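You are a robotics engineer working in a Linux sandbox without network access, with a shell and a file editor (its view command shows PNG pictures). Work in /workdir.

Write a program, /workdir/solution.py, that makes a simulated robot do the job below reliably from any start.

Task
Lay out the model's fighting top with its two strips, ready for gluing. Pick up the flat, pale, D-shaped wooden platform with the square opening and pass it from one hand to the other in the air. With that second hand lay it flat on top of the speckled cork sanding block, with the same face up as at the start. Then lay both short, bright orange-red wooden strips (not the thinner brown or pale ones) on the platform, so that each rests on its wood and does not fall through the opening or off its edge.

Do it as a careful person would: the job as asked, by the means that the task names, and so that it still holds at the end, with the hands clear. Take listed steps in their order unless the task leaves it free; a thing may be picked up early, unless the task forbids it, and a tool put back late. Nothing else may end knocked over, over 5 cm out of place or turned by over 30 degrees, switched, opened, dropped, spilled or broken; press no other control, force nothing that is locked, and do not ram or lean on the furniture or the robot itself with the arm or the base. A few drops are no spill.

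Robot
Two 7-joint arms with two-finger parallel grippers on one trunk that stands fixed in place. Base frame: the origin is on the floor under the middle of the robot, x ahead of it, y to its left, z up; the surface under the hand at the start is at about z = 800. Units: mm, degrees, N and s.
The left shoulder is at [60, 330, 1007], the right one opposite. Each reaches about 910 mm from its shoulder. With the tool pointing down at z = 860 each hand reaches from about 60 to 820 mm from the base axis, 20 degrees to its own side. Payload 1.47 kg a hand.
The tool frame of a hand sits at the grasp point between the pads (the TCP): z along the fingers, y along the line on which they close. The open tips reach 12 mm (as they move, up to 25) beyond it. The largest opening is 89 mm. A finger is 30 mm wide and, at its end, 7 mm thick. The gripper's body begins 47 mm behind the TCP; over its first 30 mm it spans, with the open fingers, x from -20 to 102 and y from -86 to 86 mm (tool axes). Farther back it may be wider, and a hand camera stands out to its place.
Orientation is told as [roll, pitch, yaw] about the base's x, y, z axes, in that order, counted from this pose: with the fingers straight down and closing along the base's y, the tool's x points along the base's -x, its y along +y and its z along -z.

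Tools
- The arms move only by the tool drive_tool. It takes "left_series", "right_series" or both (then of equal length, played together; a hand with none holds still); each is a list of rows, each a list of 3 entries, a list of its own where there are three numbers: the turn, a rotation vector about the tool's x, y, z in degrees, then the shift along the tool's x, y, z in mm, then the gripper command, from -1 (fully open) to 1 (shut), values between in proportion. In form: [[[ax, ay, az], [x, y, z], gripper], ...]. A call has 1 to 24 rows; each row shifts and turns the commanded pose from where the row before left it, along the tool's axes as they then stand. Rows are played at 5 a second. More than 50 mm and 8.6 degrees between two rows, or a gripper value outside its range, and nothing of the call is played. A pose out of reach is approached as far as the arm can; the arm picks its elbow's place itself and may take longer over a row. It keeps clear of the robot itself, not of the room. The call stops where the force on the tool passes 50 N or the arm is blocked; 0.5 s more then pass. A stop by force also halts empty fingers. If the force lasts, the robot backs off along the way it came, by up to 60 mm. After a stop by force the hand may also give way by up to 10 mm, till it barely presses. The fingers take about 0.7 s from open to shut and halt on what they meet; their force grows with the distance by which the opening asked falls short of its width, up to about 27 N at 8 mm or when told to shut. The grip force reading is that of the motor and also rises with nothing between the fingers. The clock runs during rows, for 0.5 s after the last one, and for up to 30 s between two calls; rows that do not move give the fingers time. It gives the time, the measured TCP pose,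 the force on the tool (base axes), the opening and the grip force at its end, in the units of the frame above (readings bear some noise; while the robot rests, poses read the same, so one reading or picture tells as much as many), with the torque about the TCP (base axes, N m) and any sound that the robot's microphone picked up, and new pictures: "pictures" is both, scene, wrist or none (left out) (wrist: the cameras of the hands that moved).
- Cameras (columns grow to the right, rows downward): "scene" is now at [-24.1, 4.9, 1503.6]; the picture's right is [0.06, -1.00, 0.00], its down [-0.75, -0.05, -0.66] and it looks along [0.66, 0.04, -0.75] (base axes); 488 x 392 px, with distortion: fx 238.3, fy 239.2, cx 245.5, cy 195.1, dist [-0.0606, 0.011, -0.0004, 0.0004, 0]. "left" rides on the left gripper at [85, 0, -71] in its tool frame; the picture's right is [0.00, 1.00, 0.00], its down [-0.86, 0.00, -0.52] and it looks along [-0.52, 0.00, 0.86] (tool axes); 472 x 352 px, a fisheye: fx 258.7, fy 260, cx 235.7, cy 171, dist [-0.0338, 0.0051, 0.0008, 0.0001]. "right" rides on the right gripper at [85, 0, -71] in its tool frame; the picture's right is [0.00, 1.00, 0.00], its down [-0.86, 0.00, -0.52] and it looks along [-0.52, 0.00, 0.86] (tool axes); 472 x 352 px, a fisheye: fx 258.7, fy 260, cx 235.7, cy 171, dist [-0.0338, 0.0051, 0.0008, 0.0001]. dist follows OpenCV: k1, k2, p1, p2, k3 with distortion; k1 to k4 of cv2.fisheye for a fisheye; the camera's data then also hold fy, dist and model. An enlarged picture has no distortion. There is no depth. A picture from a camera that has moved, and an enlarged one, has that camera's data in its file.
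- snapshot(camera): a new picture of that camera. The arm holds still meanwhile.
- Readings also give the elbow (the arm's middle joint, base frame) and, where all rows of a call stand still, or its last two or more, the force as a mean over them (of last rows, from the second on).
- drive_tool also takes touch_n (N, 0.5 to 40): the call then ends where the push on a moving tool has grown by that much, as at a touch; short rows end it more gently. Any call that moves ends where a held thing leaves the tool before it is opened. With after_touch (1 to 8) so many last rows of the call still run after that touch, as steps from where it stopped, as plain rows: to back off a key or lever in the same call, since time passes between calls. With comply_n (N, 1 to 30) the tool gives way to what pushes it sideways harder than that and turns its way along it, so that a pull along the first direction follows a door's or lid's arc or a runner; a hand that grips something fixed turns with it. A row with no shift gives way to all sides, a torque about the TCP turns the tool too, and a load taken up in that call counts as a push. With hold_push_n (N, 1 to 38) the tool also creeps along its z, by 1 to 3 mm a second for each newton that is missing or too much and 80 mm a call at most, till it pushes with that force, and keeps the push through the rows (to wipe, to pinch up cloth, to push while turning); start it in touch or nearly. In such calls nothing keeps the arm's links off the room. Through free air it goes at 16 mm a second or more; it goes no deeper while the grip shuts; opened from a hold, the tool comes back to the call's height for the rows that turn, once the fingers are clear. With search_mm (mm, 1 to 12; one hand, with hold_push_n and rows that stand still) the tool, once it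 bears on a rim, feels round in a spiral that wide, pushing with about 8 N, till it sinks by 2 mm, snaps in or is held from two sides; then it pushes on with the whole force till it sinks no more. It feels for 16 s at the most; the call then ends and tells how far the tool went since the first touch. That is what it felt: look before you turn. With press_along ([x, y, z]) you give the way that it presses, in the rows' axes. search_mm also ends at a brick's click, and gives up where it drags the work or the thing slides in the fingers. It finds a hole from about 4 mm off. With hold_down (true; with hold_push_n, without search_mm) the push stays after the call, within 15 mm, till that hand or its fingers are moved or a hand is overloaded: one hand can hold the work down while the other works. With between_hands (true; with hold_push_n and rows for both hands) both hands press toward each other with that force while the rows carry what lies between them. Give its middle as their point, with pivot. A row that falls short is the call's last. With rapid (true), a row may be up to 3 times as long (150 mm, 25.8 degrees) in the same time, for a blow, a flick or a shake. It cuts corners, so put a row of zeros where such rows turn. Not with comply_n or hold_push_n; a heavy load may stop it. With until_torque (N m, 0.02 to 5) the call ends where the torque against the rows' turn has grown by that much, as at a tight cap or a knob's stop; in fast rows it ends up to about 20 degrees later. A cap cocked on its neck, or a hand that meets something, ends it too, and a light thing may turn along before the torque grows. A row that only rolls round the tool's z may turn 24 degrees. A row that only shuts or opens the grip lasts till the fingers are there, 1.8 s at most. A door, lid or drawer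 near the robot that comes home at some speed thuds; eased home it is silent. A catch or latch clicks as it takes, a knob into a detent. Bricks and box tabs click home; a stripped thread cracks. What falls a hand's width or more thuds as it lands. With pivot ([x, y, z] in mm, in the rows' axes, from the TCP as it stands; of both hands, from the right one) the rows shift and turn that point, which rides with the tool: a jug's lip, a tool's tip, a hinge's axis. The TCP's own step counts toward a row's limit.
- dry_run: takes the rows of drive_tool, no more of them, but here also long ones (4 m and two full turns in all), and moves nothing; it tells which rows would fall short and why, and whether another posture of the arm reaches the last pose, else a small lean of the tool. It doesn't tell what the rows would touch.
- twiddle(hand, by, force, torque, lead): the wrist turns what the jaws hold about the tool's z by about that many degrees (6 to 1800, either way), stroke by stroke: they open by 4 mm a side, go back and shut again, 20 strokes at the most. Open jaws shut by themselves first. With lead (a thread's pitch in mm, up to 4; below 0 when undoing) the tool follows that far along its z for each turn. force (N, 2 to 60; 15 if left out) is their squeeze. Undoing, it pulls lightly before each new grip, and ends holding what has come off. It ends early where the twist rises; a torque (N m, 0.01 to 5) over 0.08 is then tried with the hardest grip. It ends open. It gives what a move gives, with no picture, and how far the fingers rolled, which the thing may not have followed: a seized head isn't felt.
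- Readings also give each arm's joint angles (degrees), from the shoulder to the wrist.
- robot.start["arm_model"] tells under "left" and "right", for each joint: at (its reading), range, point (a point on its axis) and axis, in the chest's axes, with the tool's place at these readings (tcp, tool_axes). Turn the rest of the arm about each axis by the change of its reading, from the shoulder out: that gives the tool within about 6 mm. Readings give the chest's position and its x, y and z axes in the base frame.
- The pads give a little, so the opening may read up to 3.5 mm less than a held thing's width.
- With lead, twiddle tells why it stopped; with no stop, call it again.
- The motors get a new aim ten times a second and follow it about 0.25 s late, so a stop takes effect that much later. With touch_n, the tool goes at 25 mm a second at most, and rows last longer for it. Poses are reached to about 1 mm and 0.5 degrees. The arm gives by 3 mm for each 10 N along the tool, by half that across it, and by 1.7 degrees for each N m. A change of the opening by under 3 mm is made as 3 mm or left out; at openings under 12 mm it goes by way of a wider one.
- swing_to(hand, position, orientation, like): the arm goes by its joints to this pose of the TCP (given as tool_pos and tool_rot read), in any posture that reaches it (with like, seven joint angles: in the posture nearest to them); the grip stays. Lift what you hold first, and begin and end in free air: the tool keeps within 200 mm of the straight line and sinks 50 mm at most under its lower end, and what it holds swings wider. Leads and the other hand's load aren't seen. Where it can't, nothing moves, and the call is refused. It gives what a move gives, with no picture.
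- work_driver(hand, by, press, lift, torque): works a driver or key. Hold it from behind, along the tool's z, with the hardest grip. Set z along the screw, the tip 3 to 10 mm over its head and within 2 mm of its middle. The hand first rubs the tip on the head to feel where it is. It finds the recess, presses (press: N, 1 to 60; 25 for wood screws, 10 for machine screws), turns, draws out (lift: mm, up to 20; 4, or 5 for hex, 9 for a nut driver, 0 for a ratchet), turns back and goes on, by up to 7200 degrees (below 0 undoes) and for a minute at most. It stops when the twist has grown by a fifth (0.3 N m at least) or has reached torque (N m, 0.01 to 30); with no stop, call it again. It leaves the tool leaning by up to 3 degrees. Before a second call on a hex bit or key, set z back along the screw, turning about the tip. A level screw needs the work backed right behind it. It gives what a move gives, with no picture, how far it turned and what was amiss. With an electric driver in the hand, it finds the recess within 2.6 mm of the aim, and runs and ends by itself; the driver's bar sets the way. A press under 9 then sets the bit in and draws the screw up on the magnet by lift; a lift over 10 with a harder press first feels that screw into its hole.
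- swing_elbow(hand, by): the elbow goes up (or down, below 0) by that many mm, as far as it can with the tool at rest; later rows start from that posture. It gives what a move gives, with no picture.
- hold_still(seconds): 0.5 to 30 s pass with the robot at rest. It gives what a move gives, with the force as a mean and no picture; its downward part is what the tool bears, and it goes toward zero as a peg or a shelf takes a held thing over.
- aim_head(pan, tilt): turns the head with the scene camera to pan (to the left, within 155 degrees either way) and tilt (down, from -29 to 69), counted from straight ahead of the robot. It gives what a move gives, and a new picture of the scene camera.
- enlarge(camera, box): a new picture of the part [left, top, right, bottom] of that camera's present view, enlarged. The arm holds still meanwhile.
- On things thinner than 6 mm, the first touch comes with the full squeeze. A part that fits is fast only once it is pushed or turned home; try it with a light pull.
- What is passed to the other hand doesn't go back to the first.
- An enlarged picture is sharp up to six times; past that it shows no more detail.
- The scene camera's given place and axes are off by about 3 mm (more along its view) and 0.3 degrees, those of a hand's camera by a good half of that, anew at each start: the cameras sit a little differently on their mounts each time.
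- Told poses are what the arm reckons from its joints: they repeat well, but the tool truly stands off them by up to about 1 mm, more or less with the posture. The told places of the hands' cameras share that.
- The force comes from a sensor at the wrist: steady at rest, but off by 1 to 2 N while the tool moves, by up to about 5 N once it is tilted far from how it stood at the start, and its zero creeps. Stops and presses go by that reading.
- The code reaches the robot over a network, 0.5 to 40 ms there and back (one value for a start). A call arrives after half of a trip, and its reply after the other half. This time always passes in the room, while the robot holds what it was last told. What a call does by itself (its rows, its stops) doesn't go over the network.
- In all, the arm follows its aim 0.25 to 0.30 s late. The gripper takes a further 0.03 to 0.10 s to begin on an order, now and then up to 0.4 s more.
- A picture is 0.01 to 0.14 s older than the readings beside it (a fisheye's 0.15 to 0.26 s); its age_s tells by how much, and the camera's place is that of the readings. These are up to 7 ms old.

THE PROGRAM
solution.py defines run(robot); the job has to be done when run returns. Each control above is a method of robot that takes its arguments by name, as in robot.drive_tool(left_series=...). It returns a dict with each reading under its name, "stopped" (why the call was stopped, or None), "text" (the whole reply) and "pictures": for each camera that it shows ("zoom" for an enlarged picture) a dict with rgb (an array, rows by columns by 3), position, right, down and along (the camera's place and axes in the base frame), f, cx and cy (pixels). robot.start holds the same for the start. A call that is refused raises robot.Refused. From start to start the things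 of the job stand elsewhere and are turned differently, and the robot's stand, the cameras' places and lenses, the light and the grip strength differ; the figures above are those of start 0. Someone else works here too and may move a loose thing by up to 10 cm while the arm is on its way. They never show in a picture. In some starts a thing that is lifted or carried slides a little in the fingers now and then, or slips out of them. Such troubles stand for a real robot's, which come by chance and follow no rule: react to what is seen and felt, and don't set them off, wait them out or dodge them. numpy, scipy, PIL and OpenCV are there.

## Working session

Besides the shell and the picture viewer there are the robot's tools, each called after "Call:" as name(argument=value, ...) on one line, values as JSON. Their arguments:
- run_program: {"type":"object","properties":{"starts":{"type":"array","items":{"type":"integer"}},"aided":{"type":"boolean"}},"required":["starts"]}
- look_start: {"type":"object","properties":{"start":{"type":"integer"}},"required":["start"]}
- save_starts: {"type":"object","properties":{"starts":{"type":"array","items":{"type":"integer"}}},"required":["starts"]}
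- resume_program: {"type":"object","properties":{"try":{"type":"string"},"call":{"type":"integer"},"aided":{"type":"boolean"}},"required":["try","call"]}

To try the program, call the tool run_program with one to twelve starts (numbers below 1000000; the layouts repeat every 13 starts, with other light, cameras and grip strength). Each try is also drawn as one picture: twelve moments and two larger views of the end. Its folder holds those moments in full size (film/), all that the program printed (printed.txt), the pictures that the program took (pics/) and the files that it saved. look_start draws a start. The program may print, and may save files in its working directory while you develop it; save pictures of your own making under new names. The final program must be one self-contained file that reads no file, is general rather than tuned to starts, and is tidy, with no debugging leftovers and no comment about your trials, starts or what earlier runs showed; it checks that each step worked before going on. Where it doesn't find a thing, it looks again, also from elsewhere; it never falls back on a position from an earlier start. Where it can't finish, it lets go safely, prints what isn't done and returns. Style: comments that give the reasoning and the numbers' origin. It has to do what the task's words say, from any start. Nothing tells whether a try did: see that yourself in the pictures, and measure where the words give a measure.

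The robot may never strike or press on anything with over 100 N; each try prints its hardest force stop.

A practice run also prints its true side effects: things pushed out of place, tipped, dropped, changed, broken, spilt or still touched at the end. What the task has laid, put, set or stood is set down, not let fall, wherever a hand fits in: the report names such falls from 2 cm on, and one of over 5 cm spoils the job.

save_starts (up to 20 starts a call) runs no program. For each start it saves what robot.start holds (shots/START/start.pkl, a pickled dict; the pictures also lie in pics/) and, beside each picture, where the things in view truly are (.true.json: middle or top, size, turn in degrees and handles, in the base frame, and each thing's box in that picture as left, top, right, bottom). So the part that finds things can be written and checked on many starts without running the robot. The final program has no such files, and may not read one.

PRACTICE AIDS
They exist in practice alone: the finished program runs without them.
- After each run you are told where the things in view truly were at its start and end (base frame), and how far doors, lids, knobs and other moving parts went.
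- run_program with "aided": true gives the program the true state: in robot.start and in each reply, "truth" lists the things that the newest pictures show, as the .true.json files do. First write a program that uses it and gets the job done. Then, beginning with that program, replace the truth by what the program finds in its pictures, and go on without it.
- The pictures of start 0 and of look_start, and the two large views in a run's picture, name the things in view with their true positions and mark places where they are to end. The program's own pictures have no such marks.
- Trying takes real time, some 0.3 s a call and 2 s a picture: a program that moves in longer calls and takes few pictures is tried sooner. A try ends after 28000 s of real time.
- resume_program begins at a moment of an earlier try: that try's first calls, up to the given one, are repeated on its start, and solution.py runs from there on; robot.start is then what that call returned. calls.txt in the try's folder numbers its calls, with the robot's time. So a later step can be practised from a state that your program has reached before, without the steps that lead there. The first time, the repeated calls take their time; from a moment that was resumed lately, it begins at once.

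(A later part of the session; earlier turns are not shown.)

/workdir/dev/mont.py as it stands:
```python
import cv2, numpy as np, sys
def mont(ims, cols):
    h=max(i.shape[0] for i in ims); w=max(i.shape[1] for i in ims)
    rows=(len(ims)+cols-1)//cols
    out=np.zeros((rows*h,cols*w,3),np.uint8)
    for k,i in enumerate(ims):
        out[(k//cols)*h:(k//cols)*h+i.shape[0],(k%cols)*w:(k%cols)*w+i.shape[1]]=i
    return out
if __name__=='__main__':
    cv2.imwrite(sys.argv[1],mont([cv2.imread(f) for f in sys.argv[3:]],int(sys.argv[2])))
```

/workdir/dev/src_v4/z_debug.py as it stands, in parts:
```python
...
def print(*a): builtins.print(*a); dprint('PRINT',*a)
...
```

```bash
cd /workdir; cat > dev/looks.py <<'E'
import glob,collections
rows=[]
for f in sorted(glob.glob('runs/045_start*/looks.txt')):
    s=f.split('start')[1].split('/')[0]
    for l in open(f):
        c,cam,k,d,g,sc,x,y=l.split(); rows.append((s,int(c),cam,k,float(d),float(g),float(sc),x,y))
for k in ('platform','block','strip'):
    false=[r for r in rows if r[3]==k and r[4]>30]
    true=[r for r in rows if r[3]==k and r[4]<=30]
    print(k,'false',len(false),'true',len(true))
    for r in sorted(false,key=lambda r:-r[6])[:8]: print('   F',r)
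    by=collections.defaultdict(list)
    for r in true: by[(r[0],r[1],r[2])].append((r[5],r[6]))
    for s in sorted({r[0] for r in rows}):
        print('  ',s,' '.join(f"{c}{cam[0]}:{max(v,key=lambda t:t[1])[0]:.2f}/{max(t[1] for t in v):.2f}" for (ss,c,cam),v in sorted(by.items()) if ss==s))
E
python dev/looks.py; python dev/mont.py /tmp/spots.png 4 runs/045_start*/spots.png
```

```text
platform false 70 true 80
   F ('100', 0, 'scene', 'platform', 836.0, 0.51, 0.0, '1151', '118')
   F ('100', 0, 'scene', 'platform', 222.0, 0.63, 0.0, '449', '840')
   F ('100', 0, 'scene', 'platform', 765.0, 0.56, 0.0, '-85', '1134')
   F ('100', 1, 'left', 'platform', 449.0, 0.58, 0.0, '66', '456')
   F ('100', 1, 'left', 'platform', 79.0, 0.51, 0.0, '414', '660')
   F ('100', 1, 'left', 'platform', 813.0, 0.53, 0.0, '-142', '1141')
   F ('100', 2, 'left', 'platform', 371.0, 0.45, 0.0, '763', '378')
   F ('100', 2, 'left', 'platform', 842.0, 0.62, 0.0, '-161', '1163')
   100 0s:0.69/0.77 1l:0.72/0.87 2l:0.70/0.85 7s:0.70/0.77 8s:0.67/0.78
   103 0s:0.74/0.81 1l:0.59/0.79 2l:0.62/0.81 7s:0.67/0.52 8s:0.76/0.80
   74 0s:0.74/0.75 1l:0.76/0.88 2l:0.76/0.86 4r:0.65/0.00 7s:0.69/0.76 8s:0.73/0.78
   81 0s:0.76/0.80 1l:0.77/0.00 2l:0.77/0.00 4r:0.78/0.00 7s:0.74/0.80 8s:0.73/0.79
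   82 0s:0.75/0.76 1l:0.76/0.00 2l:0.74/0.00 4r:0.59/0.00 7s:0.74/0.75 8s:0.74/0.78
   83 0s:0.73/0.78 2r:0.66/0.72 4l:0.58/0.80 5l:0.64/0.78 7s:0.73/0.78
   84 0s:0.67/0.75 1r:0.72/0.00 2r:0.77/0.00 4l:0.69/0.74 5l:0.67/0.00 7s:0.69/0.76 8s:0.74/0.79
   90 0s:0.74/0.80 1l:0.71/0.85 2l:0.69/0.85 4r:0.69/0.00 7s:0.45/0.00 8s:0.74/0.80
block false 265 true 207
   F ('103', 0, 'scene', 'block', 34.0, 0.86, 0.94, '408', '414')
   F ('82', 0, 'scene', 'block', 38.0, 0.73, 0.93, '486', '-58')
   F ('82', 7, 'scene', 'block', 37.0, 0.68, 0.93, '488', '-53')
   F ('82', 8, 'scene', 'block', 35.0, 0.6, 0.93, '482', '-62')
   F ('103', 7, 'scene', 'block', 34.0, 0.65, 0.92, '407', '416')
   F ('82', 0, 'scene', 'block', 36.0, 0.63, 0.92, '475', '-15')
   F ('82', 7, 'scene', 'block', 39.0, 0.63, 0.92, '473', '-10')
   F ('82', 8, 'scene', 'block', 33.0, 0.81, 0.92, '472', '-17')
   100 0s:0.84/0.90 2l:0.84/0.95 4r:0.74/0.00 5r:0.78/0.79 7s:0.83/0.89 8s:0.85/0.90
   103 0s:0.92/0.92 1l:0.14/-1.00 2l:0.51/0.91 4r:0.18/-1.00 7s:0.89/0.92 8s:0.88/0.90
   74 0s:0.90/0.91 2l:0.43/0.00 4r:0.56/0.84 5r:0.83/0.77 7s:0.87/0.91 8s:0.90/0.91
   81 0s:0.91/0.89 2l:0.71/0.84 4r:0.80/0.84 5r:0.86/0.85 7s:0.86/0.88 8s:0.67/0.90
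   82 0s:0.89/0.93 1l:0.22/-1.00 2l:0.69/0.82 4r:0.59/0.84 5r:0.72/0.91 7s:0.68/0.92 8s:0.60/0.91
   83 0s:0.93/0.90 1r:0.45/0.83 2r:0.64/0.91 4l:0.54/0.76 5l:0.71/0.86 7s:0.92/0.90 8s:0.93/0.90
   84 0s:0.84/0.89 1r:0.76/0.89 2r:0.81/0.93 4l:0.51/0.00 5l:0.53/0.81 7s:0.83/0.88 8s:0.84/0.88
   90 0s:0.88/0.91 1l:0.28/-1.00 2l:0.82/0.92 4r:0.63/0.83 5r:0.46/0.00 7s:0.87/0.90 8s:0.89/0.92
strip false 2 true 130
   F ('83', 0, 'scene', 'strip', 497.0, 1.0, 1.0, '916', '-214')
   F ('81', 0, 'scene', 'strip', 506.0, 1.0, 0.0, '817', '544')
   100 0s:1.00/1.00 1l:1.00/1.00 5r:1.00/1.00 7s:1.00/1.00 8s:1.00/1.00
   103 0s:1.00/1.00 1l:1.00/1.00 2l:1.00/1.00 4r:1.00/0.00 5r:1.00/1.00 7s:1.00/1.00 8s:1.00/1.00
   74 0s:1.00/1.00 1l:1.00/1.00 2l:1.00/1.00 4r:1.00/0.00 5r:1.00/0.00 7s:1.00/1.00 8s:1.00/1.00
   81 0s:1.00/1.00 1l:1.00/1.00 2l:1.00/1.00 4r:1.00/1.00 5r:1.00/1.00 7s:1.00/1.00 8s:1.00/1.00
   82 0s:1.00/1.00 1l:1.00/1.00 2l:1.00/1.00 4r:1.00/0.00 5r:1.00/0.00 7s:1.00/1.00 8s:1.00/1.00
   83 0s:1.00/1.00 1r:1.00/1.00 2r:1.00/1.00 4l:1.00/1.00 5l:1.00/1.00 7s:1.00/1.00 8s:1.00/1.00
   84 0s:1.00/1.00 1r:1.00/1.00 2r:1.00/1.00 4l:1.00/1.00 5l:1.00/1.00 7s:1.00/1.00 8s:1.00/1.00
   90 0s:1.00/1.00 1l:1.00/1.00 2l:1.00/1.00 4r:1.00/0.00 5r:1.00/0.00 7s:1.00/1.00 8s:1.00/1.00
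```

View /tmp/spots.png

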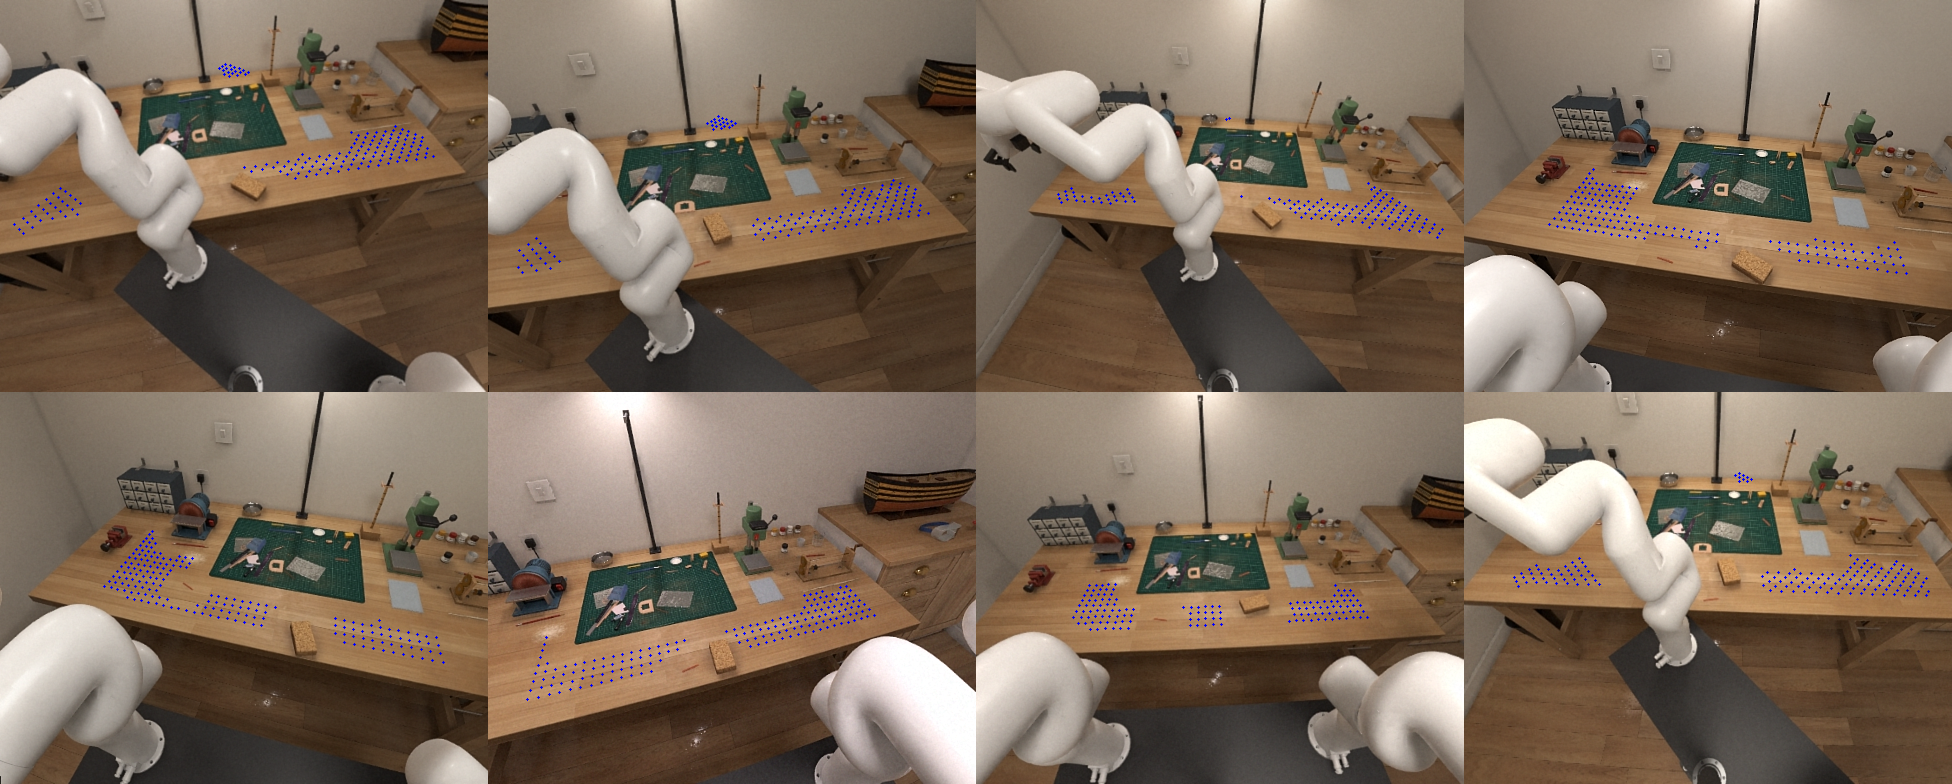

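```bash
cd /workdir; cat dev/src/d_job.py
```

```text
# ---------------------------------------------------------------------------- grips

@dataclass(frozen=True, eq=False)
class Grip:
    """A way for a hand to hold a thing."""
    kind: str
    purpose: str  # "pass", "carry" or "rake"
    turn: float  # The hand's yaw less the thing's.
    lean: float
    offset: np.ndarray  # The middle of the thing's top, in tool axes.
    width: float  # Of the thing, between the pads.
    opening: float  # On the way down: 5 mm or more to spare a side, for the camera's error.
    ask: float  # The opening that holds it: about 5 mm under its width gives over 20 N.
    cost: float = 0.0  # On the scale of Arm.strain.

    def stance(self, point, yaw):
        stance = Stance(point, yaw + self.turn, self.lean)
        return stance.shifted(-stance.axes @ self.offset)

    def fits(self, reading):
        return abs(reading - self.width) < 3  # The pads give by about that much.


def make_grip(kind, purpose, turn, lean, ahead, width, opening, ask, depth=0.0, cost=0.0):
    """The thing's middle lies `ahead` of the fingers' lowest corner, its underside `depth` above."""
    offset = toe(width) + [ahead, 0, THIN + depth] @ Stance(np.zeros(3), 0, lean).axes
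    return Grip(kind, purpose, turn, lean, offset, width, opening, ask, cost)


def patch_middle(lean):
    """A leaning pad meets a 3 mm edge in a triangle; this far ahead of the lowest corner
    lies its centroid, but never beyond the middle of the finger."""
    return min(15.0, (cos(lean) ** 2 - sin(lean) ** 2) / max(sin(lean) * cos(lean), 1e-3))


# The platform's sides are straight from u = -6 to 28. To pass it, the first hand takes one
# end of that stretch and leans away from the other as far as its body clears the bench.
PASSING_GRIPS = [make_grip("platform", "pass", 0, 58, 7.0, 73.7, 84, 69),
                 make_grip("platform", "pass", 180, 58, 23.5, 73.7, 84, 69, cost=0.5)]
# Otherwise it is held near its balance point, rather by the straight sides than by the round
# front. Leaning adds reach, but needs more room and leaves less of the pad on the edge.
CARRYING_GRIPS = (
    [make_grip("platform", "carry", turn, lean, patch_middle(lean) - 5 * cos(turn), 73.7, 84, 69, cost=lean / 30)
     for lean in (20, 32, 45, 55) for turn in (0, 180)]
    + [make_grip("platform", "carry", turn, lean, patch_middle(lean), 56.6, 66, 52, cost=1 + lean / 30)
       for lean in (20, 32, 45, 55) for turn in (90, -90)])
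# The pads end 1.5 mm short of the rounded fingertips. Upright, they could ride up over a
# strip; a lean of 10 degrees brings their corners down.
STRIP_GRIPS = [make_grip("strip", "carry", turn, lean, patch_middle(lean), 5, 20, 0, cost=lean / 25)
               for lean in (10, 20, 33, 46, 60) for turn in (0, 180)]
# A far strip that lies crosswise leaves the hand no way to lean toward it. The fingertips can
# still go down behind it and pull it nearer. That is the last resort, hence the cost.
RAKES = [make_grip("strip", "rake", turn + skew, lean, -14 - abs(skew) / 3, 16, 16, 16,
                   cost=7 + lean / 15 + abs(skew) / 15)
         for lean in (30, 45, 58) for turn in (90, -90) for skew in (-45, -22, 0, 22, 45)]


def taking_grip(given):
    """The second hand's grip: from the opposite end, on what is left of the straight sides,
    and 32.5 mm (a finger's width and a gap) from the first. In the air the pads can reach
    7 mm below the platform, which puts enough of them on its edge to keep it from tipping."""
    giver_ahead = (Stance(np.zeros(3), 0, given.lean).axes @ (given.offset - toe(given.width)))[0]
    least, most = (26.0, 30.0) if given.turn == 0 else (9.5, 15.0)
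    ahead = max(least, 32.5 - giver_ahead)
    if ahead > most:
        raise Trouble("the first hand leaves no room on the platform")
    return make_grip("platform", "carry", 180 - given.turn, 60, ahead, 73.7, 85, 69, depth=7)


def cheapest(options, count):
    """The best of some tuples that begin with their cost."""
    possible = (option for option in options if option[0] < math.inf)
    return sorted(possible, key=lambda option: option[0])[:count]


# ---------------------------------------------------------------------------- the job

class Job:
    HOVER = 55.0  # Over a grip: clear of the block, and the thing fills the hand's picture.
    PASS_HEIGHT = BENCH + 75  # Room for the hands' bodies, and no far fall.
    # The bands beside the opening run from v = 15.6 to the rim at 34.4; this is their middle,
    # drawn in a little for the round front.
    SEAT = 23.5
    # The hand's lowest points when it leans, in tool axes: finger links, body and wrist.
    UNDERSIDE = np.vstack([corners((-15,), (-50, 0, 50), (-30, -10)),
                           corners((-20,), (-86, 0, 86), (-47, -77)), corners((-45,), (0,), (-130, -170))])
    # A step takes under a minute and a smooth job four to six of them.
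    MOST_STEPS, MOST_REPEATS = 30, 8

    def __init__(self, robot):
        self.rig = Rig(robot)
        self.arms = [Arm(self.rig, side) for side in ("left", "right")]
        self.eyes = Eyes(self.rig, self.arms)
        self.block = None  # The block, as a hand has measured it.
        self.taker = None  # The second hand, once it has had the platform.
        self.passed = self.laid = False
        self.detours = 0  # How often the present thing has been put aside.
        self.due = "passing the platform, laying it and laying the strips"

    def other(self, arm):
        return self.arms[arm is self.arms[0]]

    def holder(self):
        return next((arm for arm in self.arms if arm.hold), None)

    def park_free_hands(self):
        for arm in self.arms:
            if not arm.hold:
                arm.park()

    def detour_cost(self, kind):
        """For putting a thing aside to take it anew: more than two stances near a limit, and
        more again each time, so that it can't go on for ever."""
        return {"platform": 12, "strip": 10}[kind] + 5 * self.detours

    def find_all(self, kind):
        """The things of this kind that no hand holds; looks for any that is missing."""
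        if self.eyes.missing(kind):
            self.park_free_hands()
            if self.holder():
                self.stand_aside(self.holder())
            if not self.eyes.search(kind):
                raise Unfinished(f"the {kind} is nowhere to be seen")
        return self.eyes.all(kind)

    def find(self, kind):
        return self.find_all(kind)[0]

    def approach(self, options):
        """Options are tuples of cost, arm, a stance to go to, stances that must be possible
        after it, and a label. Goes to the cheapest that has a way; returns its arm and label."""
        for _, arm, hover, then, label in cheapest(options, 12):
            self.park_free_hands()
            route = arm.route(hover, *then)
            if route:
                arm.travel(route)
                return arm, label
        raise Trouble("no hand finds a way")

    def size_up_block(self):
        """The head places things to 2 cm only, and a loaded hand sees little of what is under
        it, so a free hand takes a close look at the block."""
        if self.find("block") is not self.block:
            self.block, options = self.find("block"), []
            for arm in self.arms:
                yaw = bearing(self.block.point - arm.shoulder)
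                # From 100 mm above, these leans and distances have it in mid-picture.
                for lean, ahead in () if arm.hold else ((30, 55), (55, 105)):
                    stance = Stance(self.block.point + 100 * UP - ahead * heading(yaw), yaw, lean)
                    options.append((arm.strain(stance) + lean / 30, arm, stance, [], None))
            arm, _ = self.approach(options)
            self.block = self.eyes.measure(arm, self.block)
        return self.block

    def grip_cost(self, arm, grip, point, yaw):
        """For taking or setting down a thing there. Beside the block, the hand has to keep
        about a centimetre from it."""
        stance = grip.stance(point, yaw)
        half = grip.opening / 2 + 7  # A finger is 7 mm thick.
        tips = corners((-15, 15), (-half, half), (toe(grip.opening)[2],))
        hand = stance.point + np.vstack([tips, self.UNDERSIDE]) @ stance.axes.T
        crowded = (point[2] < self.block.point[2] - 10
                   and ((self.block.margin(hand) > -8) & (hand[:, 2] < self.block.point[2] + 10)).any())
        return grip.cost + arm.strain(stance) + 20 * crowded

    def reach_for(self, thing, choices):
        """Stand the open fingers round a thing, by the best of the choices of cost, arm and
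        grip. Returns arm, grip and the thing as measured on the way."""
        options = []
        for cost, arm, grip in choices:
            stance = grip.stance(thing.point, thing.yaw)
            cost += self.grip_cost(arm, grip, thing.point, thing.yaw)
            options.append((cost, arm, stance.shifted(UP * self.HOVER), [stance], grip))
        arm, grip = self.approach(options)
        arm.set_jaws(WIDE_OPEN)
        thing = self.eyes.measure(arm, thing)
        stance = grip.stance(thing.point, thing.yaw)
        arm.asked = grip.opening
        arm.follow([stance.shifted(UP * 30)], step=10)
        # The tips move out as they close, so open ones touch the bench that much later.
        closing = (toe(grip.width) - toe(grip.opening))[2] * cos(grip.lean)
        height = arm.lower(stance.shifted(-UP * closing))
        if height > 8:  # More than the mat and the thing itself would explain.
            arm.failed.append(stance)
            raise Trouble(f"something is in the way of the {arm.side} hand")
        # Pressed 0.8 mm into the touch, about 3 N, the tips stay down as they close.
        arm.follow([stance.shifted(UP * (max(height, -3.5) - 0.8))])
        return arm, grip, thing

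    def take(self, arm, grip, thing):
        arm.set_jaws(grip.ask)
        if not grip.fits(arm.read("width")):
            arm.set_jaws(grip.opening)
            arm.failed.append(arm.stance())
            raise Trouble(f"the {arm.side} hand missed the {thing.kind}")
        arm.hold = grip
        self.eyes.known.remove(thing)
        arm.rise(self.HOVER)

    def rake(self, arm, grip, strip):
        """Pull a strip toward the robot, just far enough for an upright hand to take it."""
        here = arm.stance()
        way = -heading(here.yaw)
        gap = (strip.point - here.point - here.axes @ toe(grip.width)) @ way - SIZE["strip"][1]
        for pull in range(50, 160, 10):
            raked = Thing("strip", strip.point + way * pull, here.yaw + 90)
            if min(arm.strain(plain.stance(raked.point, raked.yaw)) for plain in STRIP_GRIPS[:4]) < 2:
                break
        # With most of the press taken off, the tips just brush the mat.
        arm.follow([here.shifted(UP * 0.6 + way * (gap + pull))], step=4, touch_n=10)
        self.eyes.known[self.eyes.known.index(strip)] = raked  # Measured before it is taken.
        arm.follow([arm.stance().shifted(UP * self.HOVER - way * 25)], step=15)

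    def set_down(self, arm, point, yaw, check=lambda: None):
        """Lower the held thing till it bears, and let go only if `check` raises no Trouble."""
        grip = arm.hold
        stance = grip.stance(point, yaw)
        arm.follow([stance.shifted(UP * 25)], step=15)
        height = arm.lower(stance, margin=9)
        check()
        # No touch means no support. It may come early by the 7 mm that fingers reach below
        # their load, and by the errors.
        if not -7 < height < 12:
            raise Trouble(f"the {grip.kind} doesn't come to rest where it should")
        arm.rise(0.8)  # Takes the press off, so that the opening fingers drag nothing along.
        arm.hold = None
        self.eyes.known.append(Thing(grip.kind, point, yaw))
        arm.set_jaws(grip.width + 10)  # Wider, they could sweep a strip off the platform.
        with suppress(Trouble):  # Near the trunk the arm may fall short; half the way will do.
            arm.rise(self.HOVER)
        if arm.pose()[0][2] < stance.point[2] + self.HOVER / 2:
            raise Trouble(f"the {arm.side} hand doesn't get clear of the {grip.kind}")
        arm.set_jaws(WIDE_OPEN)

    def put_aside(self, arm, choices=None):
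        """Set the held thing down on the bare bench, where one of the choices of cost, arm and
        grip takes it up most easily. That counts double; 10 cm or a quarter turn count 1."""
        grips = PASSING_GRIPS if arm.hold.kind == "platform" else STRIP_GRIPS
        choices = cheapest(choices or [(0, arm, grip) for grip in grips], 8)
        options, here = [], arm.stance()
        for spot in self.eyes.free_spots():
            point = spot + UP * THIN
            for twist in range(-90, 91, 30):
                yaw = bearing(point - arm.shoulder) + twist - arm.hold.turn
                stance = arm.hold.stance(point, yaw)
                cost = (self.grip_cost(arm, arm.hold, point, yaw)
                        + apart(point, here.point) / 100 + abs(wrap(stance.yaw - here.yaw)) / 90)
                if cost < math.inf:
                    cost += 2 * min(more + self.grip_cost(next_arm, grip, point, yaw)
                                    for more, next_arm, grip in choices)
                    options.append((cost, arm, stance.shifted(UP * self.HOVER), [stance], (point, yaw)))
        self.set_down(arm, *self.approach(options)[1])
        self.detours += 1

    def stand_aside(self, arm):
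        """Take a loaded hand about 35 degrees out of the head's line of sight, but keep it
        over the bench in case its load slips."""
        options = []
        for spot in self.eyes.free_spots():
            stance = Stance(at_height(spot, arm.TRAVEL), bearing(spot - arm.shoulder), arm.hold.lean)
            aside = arm.outward * (bearing(spot) - bearing(self.eyes.hint))
            options.append((arm.strain(stance) + abs(aside - 35) / 5, arm, stance, [], None))
        self.approach(options)

    def layings(self, arm, grip, block):
        """Options for laying the platform on the block. Best is lengthwise: the platform is
        wider than the block, so the fingers pass down beside it. Otherwise they land on the
        cork first, and the platform goes 5 mm further to have its free end on it too."""
        for turn in range(0, 360, 45):
            yaw = block.yaw + turn
            straddles = (turn + grip.turn) % 180 == 0 and grip.width > SIZE["block"][1]
            point = block.point + UP * THIN + (0 if straddles else 5) * heading(yaw + grip.turn)
            stance = grip.stance(point, yaw)
            cost = arm.strain(stance) + (0 if straddles else 10 if turn % 90 else 8)
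            yield cost, arm, stance.shifted(UP * 40), [stance], (point, yaw)

    def laying_cost(self, arm, block):
        """Of the best laying to which the parked arm would have a way as the second hand."""
        for cost, _, hover, then, _ in cheapest(self.layings(arm, taking_grip(PASSING_GRIPS[0]), block), 4):
            if arm.route(hover, *then):
                return cost
        return 100.0  # Dearer than any stance, but still worth trying if there is nothing else.

    def fetch_platform(self, block):
        """Get the platform into a passing grip of the hand whose partner can lay it best. If
        no such grip reaches it, carry it to where one does. Returns that hand once it is so."""
        self.park_free_hands()
        lay = {arm: self.laying_cost(self.other(arm), block) for arm in self.arms if arm is not self.taker}
        passing = [(cost, arm, grip) for arm, cost in lay.items() for grip in PASSING_GRIPS]
        if not self.holder():
            detour = min(lay.values()) + self.detour_cost("platform")
            carrying = [(detour, arm, grip) for arm in self.arms for grip in CARRYING_GRIPS]
            self.take(*self.reach_for(self.find("platform"), passing + carrying))
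        if self.holder().hold.purpose != "pass":
            self.put_aside(self.holder(), passing)
        return self.holder()

    def meetings(self, giver, taker, block):
        """Options for where the hands meet: over the bare bench, facing each other about
        across the robot, and near both platform and block."""
        grip, here = taking_grip(giver.hold), giver.load().point
        for spot in self.eyes.free_spots():
            point = at_height(spot, self.PASS_HEIGHT)
            for across in range(-30, 31, 15):
                yaw = -90 * giver.outward + across - giver.hold.turn
                stance = giver.hold.stance(point, yaw)
                cost = (giver.strain(stance) + taker.strain(grip.stance(point, yaw))
                        + (apart(point, here) + apart(point, block.point)) / 150)
                yield cost, giver, stance, [], (point, yaw)

    def pass_platform(self):
        block = self.size_up_block()
        giver = self.fetch_platform(block)
        if not giver:
            return
        taker = self.other(giver)
        _, (point, yaw) = self.approach(self.meetings(giver, taker, block))
        # The taker waits 70 mm off, more than the platform's length, while the giver checks
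        # how the platform sits and makes up for it.
        grip = taking_grip(giver.hold)
        taker.asked = grip.opening
        taker.travel(taker.route(grip.stance(point, yaw).behind(70), grip.stance(point, yaw)))
        giver.hold = self.eyes.measure_hold(giver)
        grip = taking_grip(giver.hold)
        giver.follow([giver.hold.stance(point, yaw)])
        stance = grip.stance(point, yaw)
        taker.follow([stance.behind(40)], step=20)
        taker.follow([stance], step=5, touch_n=5)
        taker.set_jaws(grip.ask)
        if not grip.fits(taker.read("width")):
            taker.set_jaws(grip.opening)
            raise Trouble("the second hand missed the platform")
        taker.hold, giver.hold, self.taker = grip, None, taker
        giver.set_jaws(WIDE_OPEN)
        taker.check_hold()
        self.passed, self.detours = True, 0
        giver.follow([giver.stance().behind(55)], step=15)  # Its tips end 3 cm over the platform.

    def lay_platform(self):
        """Only the second hand has the platform from the pass on, also after a slip."""
        def check_cork():
            if not self.eyes.cork_shows(arm):
                self.eyes.forget(block)
                raise Trouble("the block isn't under the platform")

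        arm, block = self.taker, self.size_up_block()
        if not arm.hold:
            choices = [(min(way[0] for way in self.layings(arm, grip, block)), arm, grip)
                       for grip in CARRYING_GRIPS]
            self.take(*self.reach_for(self.find("platform"), choices))
        _, (point, yaw) = self.approach(self.layings(arm, arm.hold, block))
        arm.hold = self.eyes.measure_hold(arm)
        self.set_down(arm, point, yaw, check_cork)
        self.laid, self.detours, self.due = True, 0, "laying the strips"
        self.eyes.measure(arm, self.find("platform"), block)
        self.block = self.find("block")

    def seat(self, platform, side):
        """Where a strip's top belongs; 1.5 mm toward the back, away from the round front."""
        return platform.point + platform.axes @ [1.5, side * self.SEAT, THIN]

    def seatings(self, arm, grip, platform, side):
        """Options for laying a strip on its seat: either end may point forward."""
        for turn in (0, 180):
            stance = grip.stance(self.seat(platform, side), platform.yaw + turn)
            yield arm.strain(stance), arm, stance.shifted(UP * 40), [stance], turn

    def side_of(self, strip, platform):
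        """The side of the opening on which a strip lies securely, or 0: its middle is at
        least half its width inside the band, and it runs about along it."""
        u, v, _ = platform.local(strip.point)
        secure = abs(u) < 14 and 18 < abs(v) < 32 and abs(wrap(strip.yaw - platform.yaw, 180)) < 25
        return int(np.sign(v)) if secure else 0

    def strip_choices(self, strip, seating):
        """Choices for taking a strip. One that leads to no good seating costs a detour."""
        best = min(choice[0] for choice in seating)
        choices = [(min(cost, best + self.detour_cost("strip")), arm, grip) for cost, arm, grip in seating]
        if strip.point @ heading(self.eyes.pan) < 650:  # An upright hand reaches well beyond.
            return choices
        choices += [(best, arm, rake) for arm in self.arms for rake in RAKES
                    if abs(arm.twist(rake.stance(strip.point, strip.yaw))) < 30]
        # This far back, a wrist that leans sideways would stand among the machines.
        return [(cost + (5 * sin(grip.lean) * sin(arm.twist(grip.stance(strip.point, strip.yaw)))) ** 2,
                 arm, grip) for cost, arm, grip in choices]

    def lay_strip(self, platform, side):
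        def check_platform():
            # More than the hand's camera errs by, less than the band has to spare.
            if apart(self.eyes.measure(arm, platform).point, platform.point) > 5:
                raise Trouble("the platform has moved")

        seating = [(min(way[0] for way in self.seatings(arm, grip, platform, side)), arm, grip)
                   for arm in self.arms for grip in STRIP_GRIPS]
        if not self.holder():
            # One that isn't laid yet; the higher first, as it may lie on the platform askew.
            strip = max(self.find_all("strip"), key=lambda one: (not self.side_of(one, platform), one.point[2]))
            arm, grip, strip = self.reach_for(strip, self.strip_choices(strip, seating))
            if grip.purpose == "rake":
                self.rake(arm, grip, strip)
                return
            self.take(arm, grip, strip)
        arm = self.holder()
        options = list(self.seatings(arm, arm.hold, platform, side))
        if min(way[0] for way in options) > min(way[0] for way in seating) + self.detour_cost("strip"):
            self.put_aside(arm, seating)
            return
        _, turn = self.approach(options)
        platform = self.eyes.measure(arm, platform)
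        self.set_down(arm, self.seat(platform, side), platform.yaw + turn, check_platform)
        self.detours = 0
        platform = self.find("platform")
        self.eyes.measure(arm, platform, *(strip for strip in self.eyes.all("strip")
                                           if platform.margin(strip.point) > 0))

    def step(self):
        """Do the next thing that is due, going by what was seen last. Returns False if nothing is."""
        if not self.passed:
            self.pass_platform()
            return True
        if self.laid:
            # With its middle 12 mm inside the block's edge it can't tip, even with the strips.
            block, platform = self.find("block"), self.find("platform")
            self.laid = platform.point[2] > block.point[2] and block.margin(platform.point) > 12
        if not self.laid:
            self.due = "laying the platform and the strips"
            if self.holder() and self.holder().hold.kind == "strip":
                self.put_aside(self.holder())
            self.lay_platform()
            return True
        free = {1, -1} - {self.side_of(strip, platform) for strip in self.find_all("strip")}
        if free:
            self.due = f"laying {len(free)} of the strips"
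            self.lay_strip(platform, max(free))
        return bool(free)

    def back_off(self):
        """Park the free hands and lift a loaded one clear."""
        for arm in self.arms:
            arm.check_hold()
        self.park_free_hands()
        for arm in self.arms:
            if not arm.hold:
                arm.set_jaws(WIDE_OPEN)
            elif arm.pose()[0][2] < arm.TRAVEL - 20:
                arm.rise(arm.TRAVEL - arm.pose()[0][2])

    def do(self):
        """Step on till nothing is due. After trouble the step is repeated; every second time
        with a fresh grip, every third time with everything sought anew."""
        repeats = 0
        for _ in range(self.MOST_STEPS):
            try:
                if repeats:
                    self.back_off()
                    if repeats % 2 == 0 and self.holder():
                        self.put_aside(self.holder())
                        self.back_off()
                    if repeats % 3 == 0:
                        self.eyes.known = []
                if not self.step():
                    return
                repeats = 0
            except Trouble as trouble:
                print(f"Trying again: {trouble}.")
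                repeats += 1
                if repeats > self.MOST_REPEATS:
                    break
        raise Unfinished("repeating it didn't help")

    def leave(self):
        """Set down whatever is still held and take both hands away."""
        for last_resort in (False, False, True, True):
            try:
                self.back_off()
                arm = self.holder()
                if arm and last_resort:  # No way to a free spot: straight down till it bears.
                    with suppress(Trouble):
                        arm.follow([replace(arm.stance(), point=at_height(arm.pose()[0], BENCH))],
                                   step=3, touch_n=3)
                    arm.hold = None
                    arm.set_jaws(WIDE_OPEN)
                elif arm:
                    self.put_aside(arm)
                self.back_off()
                return
            except Trouble as trouble:
                print(f"While clearing the hands: {trouble}.")


def run(robot):
    job = Job(robot)
    try:
        job.do()
        print("Done: the platform lies on the block with both strips on it.")
    except Unfinished as reason:
        print(f"Not done: {job.due}; {reason}.")
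    finally:
        job.leave()
```

```bash
cd /workdir; cat dev/src/a_base.py dev/src/c_vision.py
```

```text
"""Lay out a model's fighting top on the cork block, with its two strips on it.

The head finds the platform, the block and the strips. A hand's camera measures each again
right before it is touched, since the head is less exact and someone may have moved it.
One hand takes the platform by its side edges, leaning far over so that one end stays free;
the other hand takes that end in the air and lays the platform on the block. The strips go
on the two solid bands beside the opening. Heights are always felt, as the parts are no
thicker than the cameras' error. After every step the program works out anew what is due,
so a thing that was moved or lost is sought and fetched again.

Units are mm, degrees and N, in the robot's base frame. The robot's figures come from its
data sheet and arm model; those of the things are measured on them or in their pictures.
"""
import itertools
import math
from contextlib import suppress
from dataclasses import dataclass, replace

import cv2
import numpy as np
from scipy.spatial.transform import Rotation

UP = np.array([0.0, 0.0, 1.0])
BENCH = 800.0  # Data sheet. The cutting mat on it is 3 mm higher.
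WIDE_OPEN = 89.0  # Data sheet.
THIN = 3.0  # Thickness of the strips, and of the platform at its rim.

# Measured sizes along a thing's own axes u, v and up. The platform's u runs from its round
# front to its straight back.
SIZE = {"platform": (56.6, 73.7, THIN), "block": (110.0, 62.0, 30.0), "strip": (54.0, 5.0, THIN)}
COUNT = {"platform": 1, "block": 1, "strip": 2}
PERIOD = {"platform": 360, "block": 180, "strip": 180}  # The turn after which it looks the same.


class Trouble(Exception):
    """A step didn't work; looking again and repeating it may."""


class Unfinished(Exception):
    """The job can't be finished."""


# ---------------------------------------------------------------------------- geometry

def sin(degrees):
    return math.sin(math.radians(degrees))


def cos(degrees):
    return math.cos(math.radians(degrees))


def wrap(degrees, period=360.0):
    return (degrees + period / 2) % period - period / 2


def heading(degrees):
    return np.array([cos(degrees), sin(degrees), 0.0])


def bearing(vector):
    return math.degrees(math.atan2(vector[1], vector[0]))


def apart(a, b):
    """Distance as seen from above."""
    return math.hypot(a[0] - b[0], a[1] - b[1])


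def at_height(point, z):
    return np.array([point[0], point[1], z])


def turn_between(axes, other):
    """The rotation vector, in `axes`, that turns them into `other`."""
    return Rotation.from_matrix(axes.T @ other).as_rotvec(degrees=True)


def corners(xs, ys, zs):
    return np.array(list(itertools.product(xs, ys, zs)), float)


@dataclass(frozen=True, eq=False)
class Thing:
    """Something lying flat: the middle of its top face and the heading of its u axis."""
    kind: str
    point: np.ndarray
    yaw: float
    score: float = 0.0  # How well a picture matched it, up to 1.

    @property
    def axes(self):
        return np.column_stack([heading(self.yaw), heading(self.yaw + 90), UP])

    def local(self, point):
        return (point - self.point) @ self.axes

    def margin(self, point):
        """How far a point lies inside the thing's bounding rectangle, seen from above."""
        return (np.array(SIZE[self.kind][:2]) / 2 - abs(self.local(point)[..., :2])).min(axis=-1)

    def hull(self, slack):
        """Corner points that enclose the thing."""
        u, v = np.array(SIZE[self.kind][:2]) / 2 + slack
        outline = corners((-u, u), (-v, v), (0,))
        if self.kind == "platform":  # Its round front, as three facets a side.
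            outline = np.vstack([corners((u, -8), (-v, v), (0,)), corners((8 - u,), (4 - v, v - 4), (0,)),
                                 corners((-u,), (-18, 18), (0,))])
        top = self.point + outline @ self.axes.T
        return np.vstack([top + UP, top - UP * SIZE[self.kind][2]])


@dataclass(frozen=True, eq=False)
class Stance:
    """A tool pose whose fingers close level. They lean by `lean` from straight down toward
    the heading `yaw`, with the hand's camera on the upper side. A loaded hand keeps its
    lean, so what it holds stays flat and the same face up."""
    point: np.ndarray
    yaw: float
    lean: float

    @property
    def axes(self):
        x = cos(self.lean) * heading(self.yaw) + sin(self.lean) * UP
        z = sin(self.lean) * heading(self.yaw) - cos(self.lean) * UP
        return np.column_stack([x, np.cross(z, x), z])

    def shifted(self, shift):
        return replace(self, point=self.point + shift)

    def behind(self, by):
        return self.shifted(-by * self.axes[:, 2])


def toe(opening):
    """The lowest corner of the leaning, 30 mm wide fingers, in tool axes. They swing on
    links: an arc of 55 mm gives the data sheet's tips, 12 mm beyond the TCP when open and
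    25 mm at the most."""
    return np.array([-15.0, 0.0, math.sqrt(55 ** 2 - (opening / 2 - 9) ** 2) - 29.7])


# ---------------------------------------------------------------------------- seeing

def trace(half, spacing):
    """Points round an outline that is symmetric about its u axis, given as its half with
    v >= 0, anticlockwise. Rows of u, v and the outward normal."""
    outline = np.array(half + [(u, -v) for u, v in reversed(half) if v], float)
    rows = []
    for a, b in zip(outline, np.roll(outline, -1, axis=0)):
        length = np.linalg.norm(b - a)
        normal = np.array([b[1] - a[1], a[0] - b[0]]) / length
        for along in np.arange(spacing / 2, length, spacing):
            rows.append([*(a + (b - a) * along / length), *normal])
    return np.array(rows)


def pattern(edges, inside=()):
    """What a thing should look like: rows of u, v, three weights for the Matcher's three
    layers, and how much lower an edge shows where it faces the camera. A full match is 1."""
    count = sum(len(points) for points, _ in edges)
    share = 0.5 if inside else 1.0
    rows = [[u, v, share * nu / count, share * nv / count, 0, wall]
            for points, wall in edges for u, v, nu, nv in points]
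    return np.array(rows + [[u, v, 0, 0, share / len(inside), 0] for u, v in inside])


# The platform's pale deck inside its darker rim, and its square opening with the notch, as
# measured in enlarged pictures. The rim stands 1 mm above the deck. The block's wall has the
# tint of its top, so its near edge shows at its foot.
DECK = [(25.9, 34.4), (-6, 34.4), (-13, 33.1), (-17.3, 31), (-19.7, 28.4), (-22.8, 24),
        (-24.8, 13.7), (-25.9, 0)]
OPENING = [(14.1, 15.6), (-14.3, 15.6), (-14.3, 3.75), (-18.3, 3.75)]
PATTERN = {
    "platform": pattern([(trace(DECK, 1.5), -1), (trace(OPENING, 1.5) * [1, 1, -1, -1], 0)]),
    "block": pattern([(trace([(55, 31), (-55, 31)], 2), SIZE["block"][2])],
                     [(u, v) for u in range(-48, 49, 6) for v in range(-24, 25, 6)]),
}


def blur(image, sigma):
    return cv2.GaussianBlur(image, (0, 0), sigma)


def shrink(mask, cells):
    return cv2.erode(mask, np.ones((2 * round(cells) + 1,) * 2))


def lookup(image, pixels):
    """Interpolated values at an array (rows by columns by 2) of pixel places; 0 outside."""
    return cv2.remap(image, pixels.astype(np.float32), None, cv2.INTER_LINEAR)


def best_fit(score, spread):
    """The parameters near zero that maximise `score`, by a cross-entropy search: matches of
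    edges are too bumpy for a gradient."""
    dice = np.random.default_rng(0)
    best, spread = np.zeros(len(spread)), np.array(spread, float)
    for _ in range(20):
        samples = best + spread * dice.standard_normal((300, len(best)))
        elite = samples[np.argsort(-score(samples))[:24]]
        best, spread = elite.mean(axis=0), 0.4 * spread + 0.7 * elite.std(axis=0)
    return best


class View:
    """A picture with its camera's place and lens."""

    def __init__(self, picture):
        self.lens = picture
        self.rgb = np.asarray(picture["rgb"], np.float32)
        self.eye = np.array(picture["position"], float)
        self.axes = np.column_stack([picture[name] for name in ("right", "down", "along")])
        self.size = np.array(self.rgb.shape[1::-1])

    def project(self, points):
        """OpenCV's lens models, without the tangential terms, which are under a pixel."""
        x, y, z = np.moveaxis((points - self.eye) @ self.axes, -1, 0)
        lens, radius = self.lens, np.hypot(x, y) + 1e-9
        slope = radius / np.maximum(z, 1e-3)
        if lens.get("model") == "fisheye":
            slope = np.arctan2(radius, z)
            slope = slope * np.polyval([*lens["dist"][::-1], 1], slope ** 2)
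        elif "dist" in lens:
            k1, k2, _, _, k3 = lens["dist"]
            slope = slope * np.polyval([k3, k2, k1, 1], np.minimum(slope, 2) ** 2)
        return np.stack([lens["cx"] + lens["f"] * slope * x / radius,
                         lens["cy"] + lens.get("fy", lens["f"]) * slope * y / radius], axis=-1)

    def along_ray(self, points, z):
        """Where the lines of sight through these points reach the height z."""
        return self.eye + (points - self.eye) * (z - self.eye[2]) / (points[..., 2:] - self.eye[2])

    def shows(self, points):
        pixels = self.project(points)
        return ((pixels > 2) & (pixels < self.size - 3)).all(axis=-1)


class Plan:
    """A view redrawn as a map of the level plane through `centre`, at `mm` per cell, where
    flat things have their true shape and size. Colours are kept as the logarithms of red
    and blue over green, which shadows and the lamp's brightness leave alone."""

    def __init__(self, view, centre, radius, mm):
        self.view, self.centre, self.mm = view, centre, mm
        self.middle = round(radius / mm)
        steps = np.arange(-self.middle, self.middle + 1) * mm
        x, y = np.meshgrid(steps, steps)
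        points = centre + np.stack([x, y, 0 * x], axis=-1)
        self.shown = view.shows(points).astype(np.float32)
        colours = blur(lookup(view.rgb, view.project(points)), 0.8)
        red, green, blue = np.moveaxis(np.log(colours + 4), -1, 0)  # 4 drowns the grain of black.
        self.red, self.blue, self.light = red - green, blue - green, green

    def place(self, column, row):
        return self.centre + (np.array([column, row, self.middle]) - self.middle) * self.mm

    def cells(self, points):
        flat = self.view.along_ray(points, self.centre[2]) - self.centre
        return flat[..., :2] / self.mm + self.middle

    def hide(self, points):
        """Mark what lies behind a solid with these corners as not shown."""
        cv2.fillConvexPoly(self.shown, cv2.convexHull(self.cells(points).round().astype(np.int32)), 0)

    def speckle(self):
        """From 0 to 1, how much each cell looks like cork. Wood grain and edges vary in one
        direction only, by under 0.6 % a mm in the other; cork varies by three times that in
        all. The mat's grid does too, but it is green."""
        dy, dx = np.gradient(blur(self.light, 0.5 / self.mm), self.mm)
        xx, yy, xy = (blur(product, 2 / self.mm) for product in (dx * dx, dy * dy, dx * dy))
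        least = np.sqrt(np.maximum((xx + yy) / 2 - np.hypot((xx - yy) / 2, xy), 0))
        return np.clip((least - 0.006) / 0.012, 0, 1) * (blur(self.red, 2 / self.mm) > 0.12)

    def strips(self):
        """Bright orange-red patches of a strip's size. Strips measure 0.67 to 0.83 in red and
        under -0.3 in blue; brown and pale wood is less red, and red paint is over 1."""
        lit = (self.red + self.light > math.log(45)) & (self.shown > 0)  # Darker, tints are noise.
        count, labels, stats, _ = cv2.connectedComponentsWithStats(np.uint8((self.red > 0.52) & lit))
        strips = []
        for label in range(1, count):
            if stats[label, cv2.CC_STAT_AREA] * self.mm ** 2 < 100:  # A strip's top has 270 mm2.
                continue
            rows, columns = np.nonzero(labels == label)
            spreads, axes = np.linalg.eigh(np.cov(columns, rows))
            width, length = np.sqrt(12 * np.maximum(spreads, 0)) * self.mm  # As for a rectangle.
            orange = (0.58 < np.percentile(self.red[rows, columns], 70) < 1
                      and np.median(self.blue[rows, columns]) < -0.2)
            # 54 by 5 mm, give or take the blur and the side wall that may show.
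            if orange and 46 < length < 62 and 2.5 < width < 10:
                strips.append(Thing("strip", self.place(columns.mean(), rows.mean()),
                                    bearing(axes[:, 1]), 1.0))
        return strips

    def bare_bench(self):
        """Cells of plain bench: reddish, with no edge stronger than its grain, and nearly as
        bright as the brightest such wood, which the floor beneath it is not."""
        tints = np.dstack([self.red, self.blue, 0.35 * self.light])
        contrast = cv2.morphologyEx(tints, cv2.MORPH_GRADIENT, np.ones((5, 5))).max(axis=2)
        wood = (self.red > 0.1) & (contrast < 0.15) & (self.shown > 0)
        return wood & (self.light > np.percentile(self.light * wood, 95) - 0.5)


class Matcher:
    """Matches the pattern of the platform or the block against three layers of a plan: the
    way in which a tint falls off, along x and along y, and the cork's speckle."""

    def __init__(self, kind, plan, least_shown):
        self.kind, self.plan, self.pattern = kind, plan, PATTERN[kind]
        self.least_shown = least_shown  # With less of the pattern in view, the score sinks.
        # `step` is the change of tint at a faint edge. Stronger ones count little more, so
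        # that shape decides and not contrast.
        if kind == "platform":  # The deck is less yellow than any wood round it, and not green.
            tint, sigma, step = plan.blue + np.minimum(plan.red, 0), max(1.0, 0.4 / plan.mm), 0.04
            fill = 0 * tint
        else:  # Cork is yellower than the bench, once its speckles are blurred away.
            tint, sigma, step = -plan.blue, 1.5 / plan.mm, 0.05
            fill = 2 * plan.speckle() - 1
        slope = -np.dstack(np.gradient(blur(tint, sigma))[::-1]) * math.sqrt(2 * math.pi) * sigma / step
        slope /= np.sqrt(1 + (slope ** 2).sum(axis=2, keepdims=True))
        slope *= (cv2.dilate(plan.red, np.ones((5, 5))) > 0)[..., None]  # Not the mat's own lines.
        self.shown = shrink(plan.shown, 1.5 * sigma + 1)
        self.layers = (np.dstack([slope, fill]) * self.shown[..., None]).astype(np.float32)

    def search(self, count=2):
        """The best rough matches in the whole plan. Steps of 5 degrees miss no edge by more
        than 3 mm."""
        half = math.ceil(np.hypot(*self.pattern[:, :2].T).max() / self.plan.mm) + 1
        layers = cv2.copyMakeBorder(self.layers, half, half, half, half, cv2.BORDER_CONSTANT)
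        best = np.full(self.shown.shape, -1, np.float32)
        yaws = np.zeros_like(best)
        for yaw in range(0, PERIOD[self.kind], 5):
            turn = np.array([[cos(yaw), sin(yaw)], [-sin(yaw), cos(yaw)]])
            columns, rows = np.round(self.pattern[:, :2] @ turn / self.plan.mm + half).astype(int).T
            stencil = np.zeros((2 * half + 1, 2 * half + 1, 3), np.float32)
            np.add.at(stencil, (rows, columns),
                      np.column_stack([self.pattern[:, 2:4] @ turn, self.pattern[:, 4]]))
            score = cv2.matchTemplate(layers, stencil, cv2.TM_CCORR)
            yaws[score > best] = yaw
            best = np.maximum(best, score)
        things = []
        for _ in range(count):
            column, row = cv2.minMaxLoc(best)[3]
            things.append(Thing(self.kind, self.plan.place(column, row), float(yaws[row, column])))
            cv2.circle(best, (column, row), half // 2, -1, -1)
        return things

    def support(self, points, axes):
        """For poses (n by 3, n by 3 by 3): how well they fit, and the share that is in view."""
        flat = axes[:, :, :2].transpose(0, 2, 1)
        places = points[:, None] + self.pattern[:, :2] @ flat
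        weights = self.pattern[:, 2:4] @ flat
        facing = ((self.plan.view.eye - places) * weights).sum(axis=2) > 0
        cells = self.plan.cells(places - (facing * self.pattern[:, 5])[..., None] * axes[:, None, :, 2])
        weights[..., 2] = self.pattern[:, 4]
        return ((lookup(self.layers, cells) * weights).sum(axis=(1, 2)),
                lookup(self.shown, cells) @ np.linalg.norm(self.pattern[:, 2:5], axis=1))

    def fit(self, thing, spread, yaw=0.0, pivot=None):
        """The thing at its best fit, and its pitch there. `spread` tells how far to seek along
        and about axes that head toward `yaw` and pass through `pivot`."""
        frame = Thing(self.kind, thing.point if pivot is None else pivot, yaw)

        def poses(changes):
            turns = Rotation.from_rotvec(changes[:, 3:] @ frame.axes.T, degrees=True).as_matrix()
            pivots = frame.point + changes[:, :3] @ frame.axes.T
            return pivots + turns @ (thing.point - frame.point), turns @ thing.axes

        change = best_fit(lambda changes: self.support(*poses(changes))[0], spread)
        points, axes = poses(change[None])
        (hits,), (shown,) = self.support(points, axes)
        # One picture tells the height poorly: keep the known one, along the line of sight.
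        pivot = frame.point + frame.axes @ change[:3]
        point = points[0] - pivot + self.plan.view.along_ray(pivot, frame.point[2])
        score = float(hits / max(shown, self.least_shown))
        return Thing(self.kind, point, thing.yaw + change[5], score), change[4]
```

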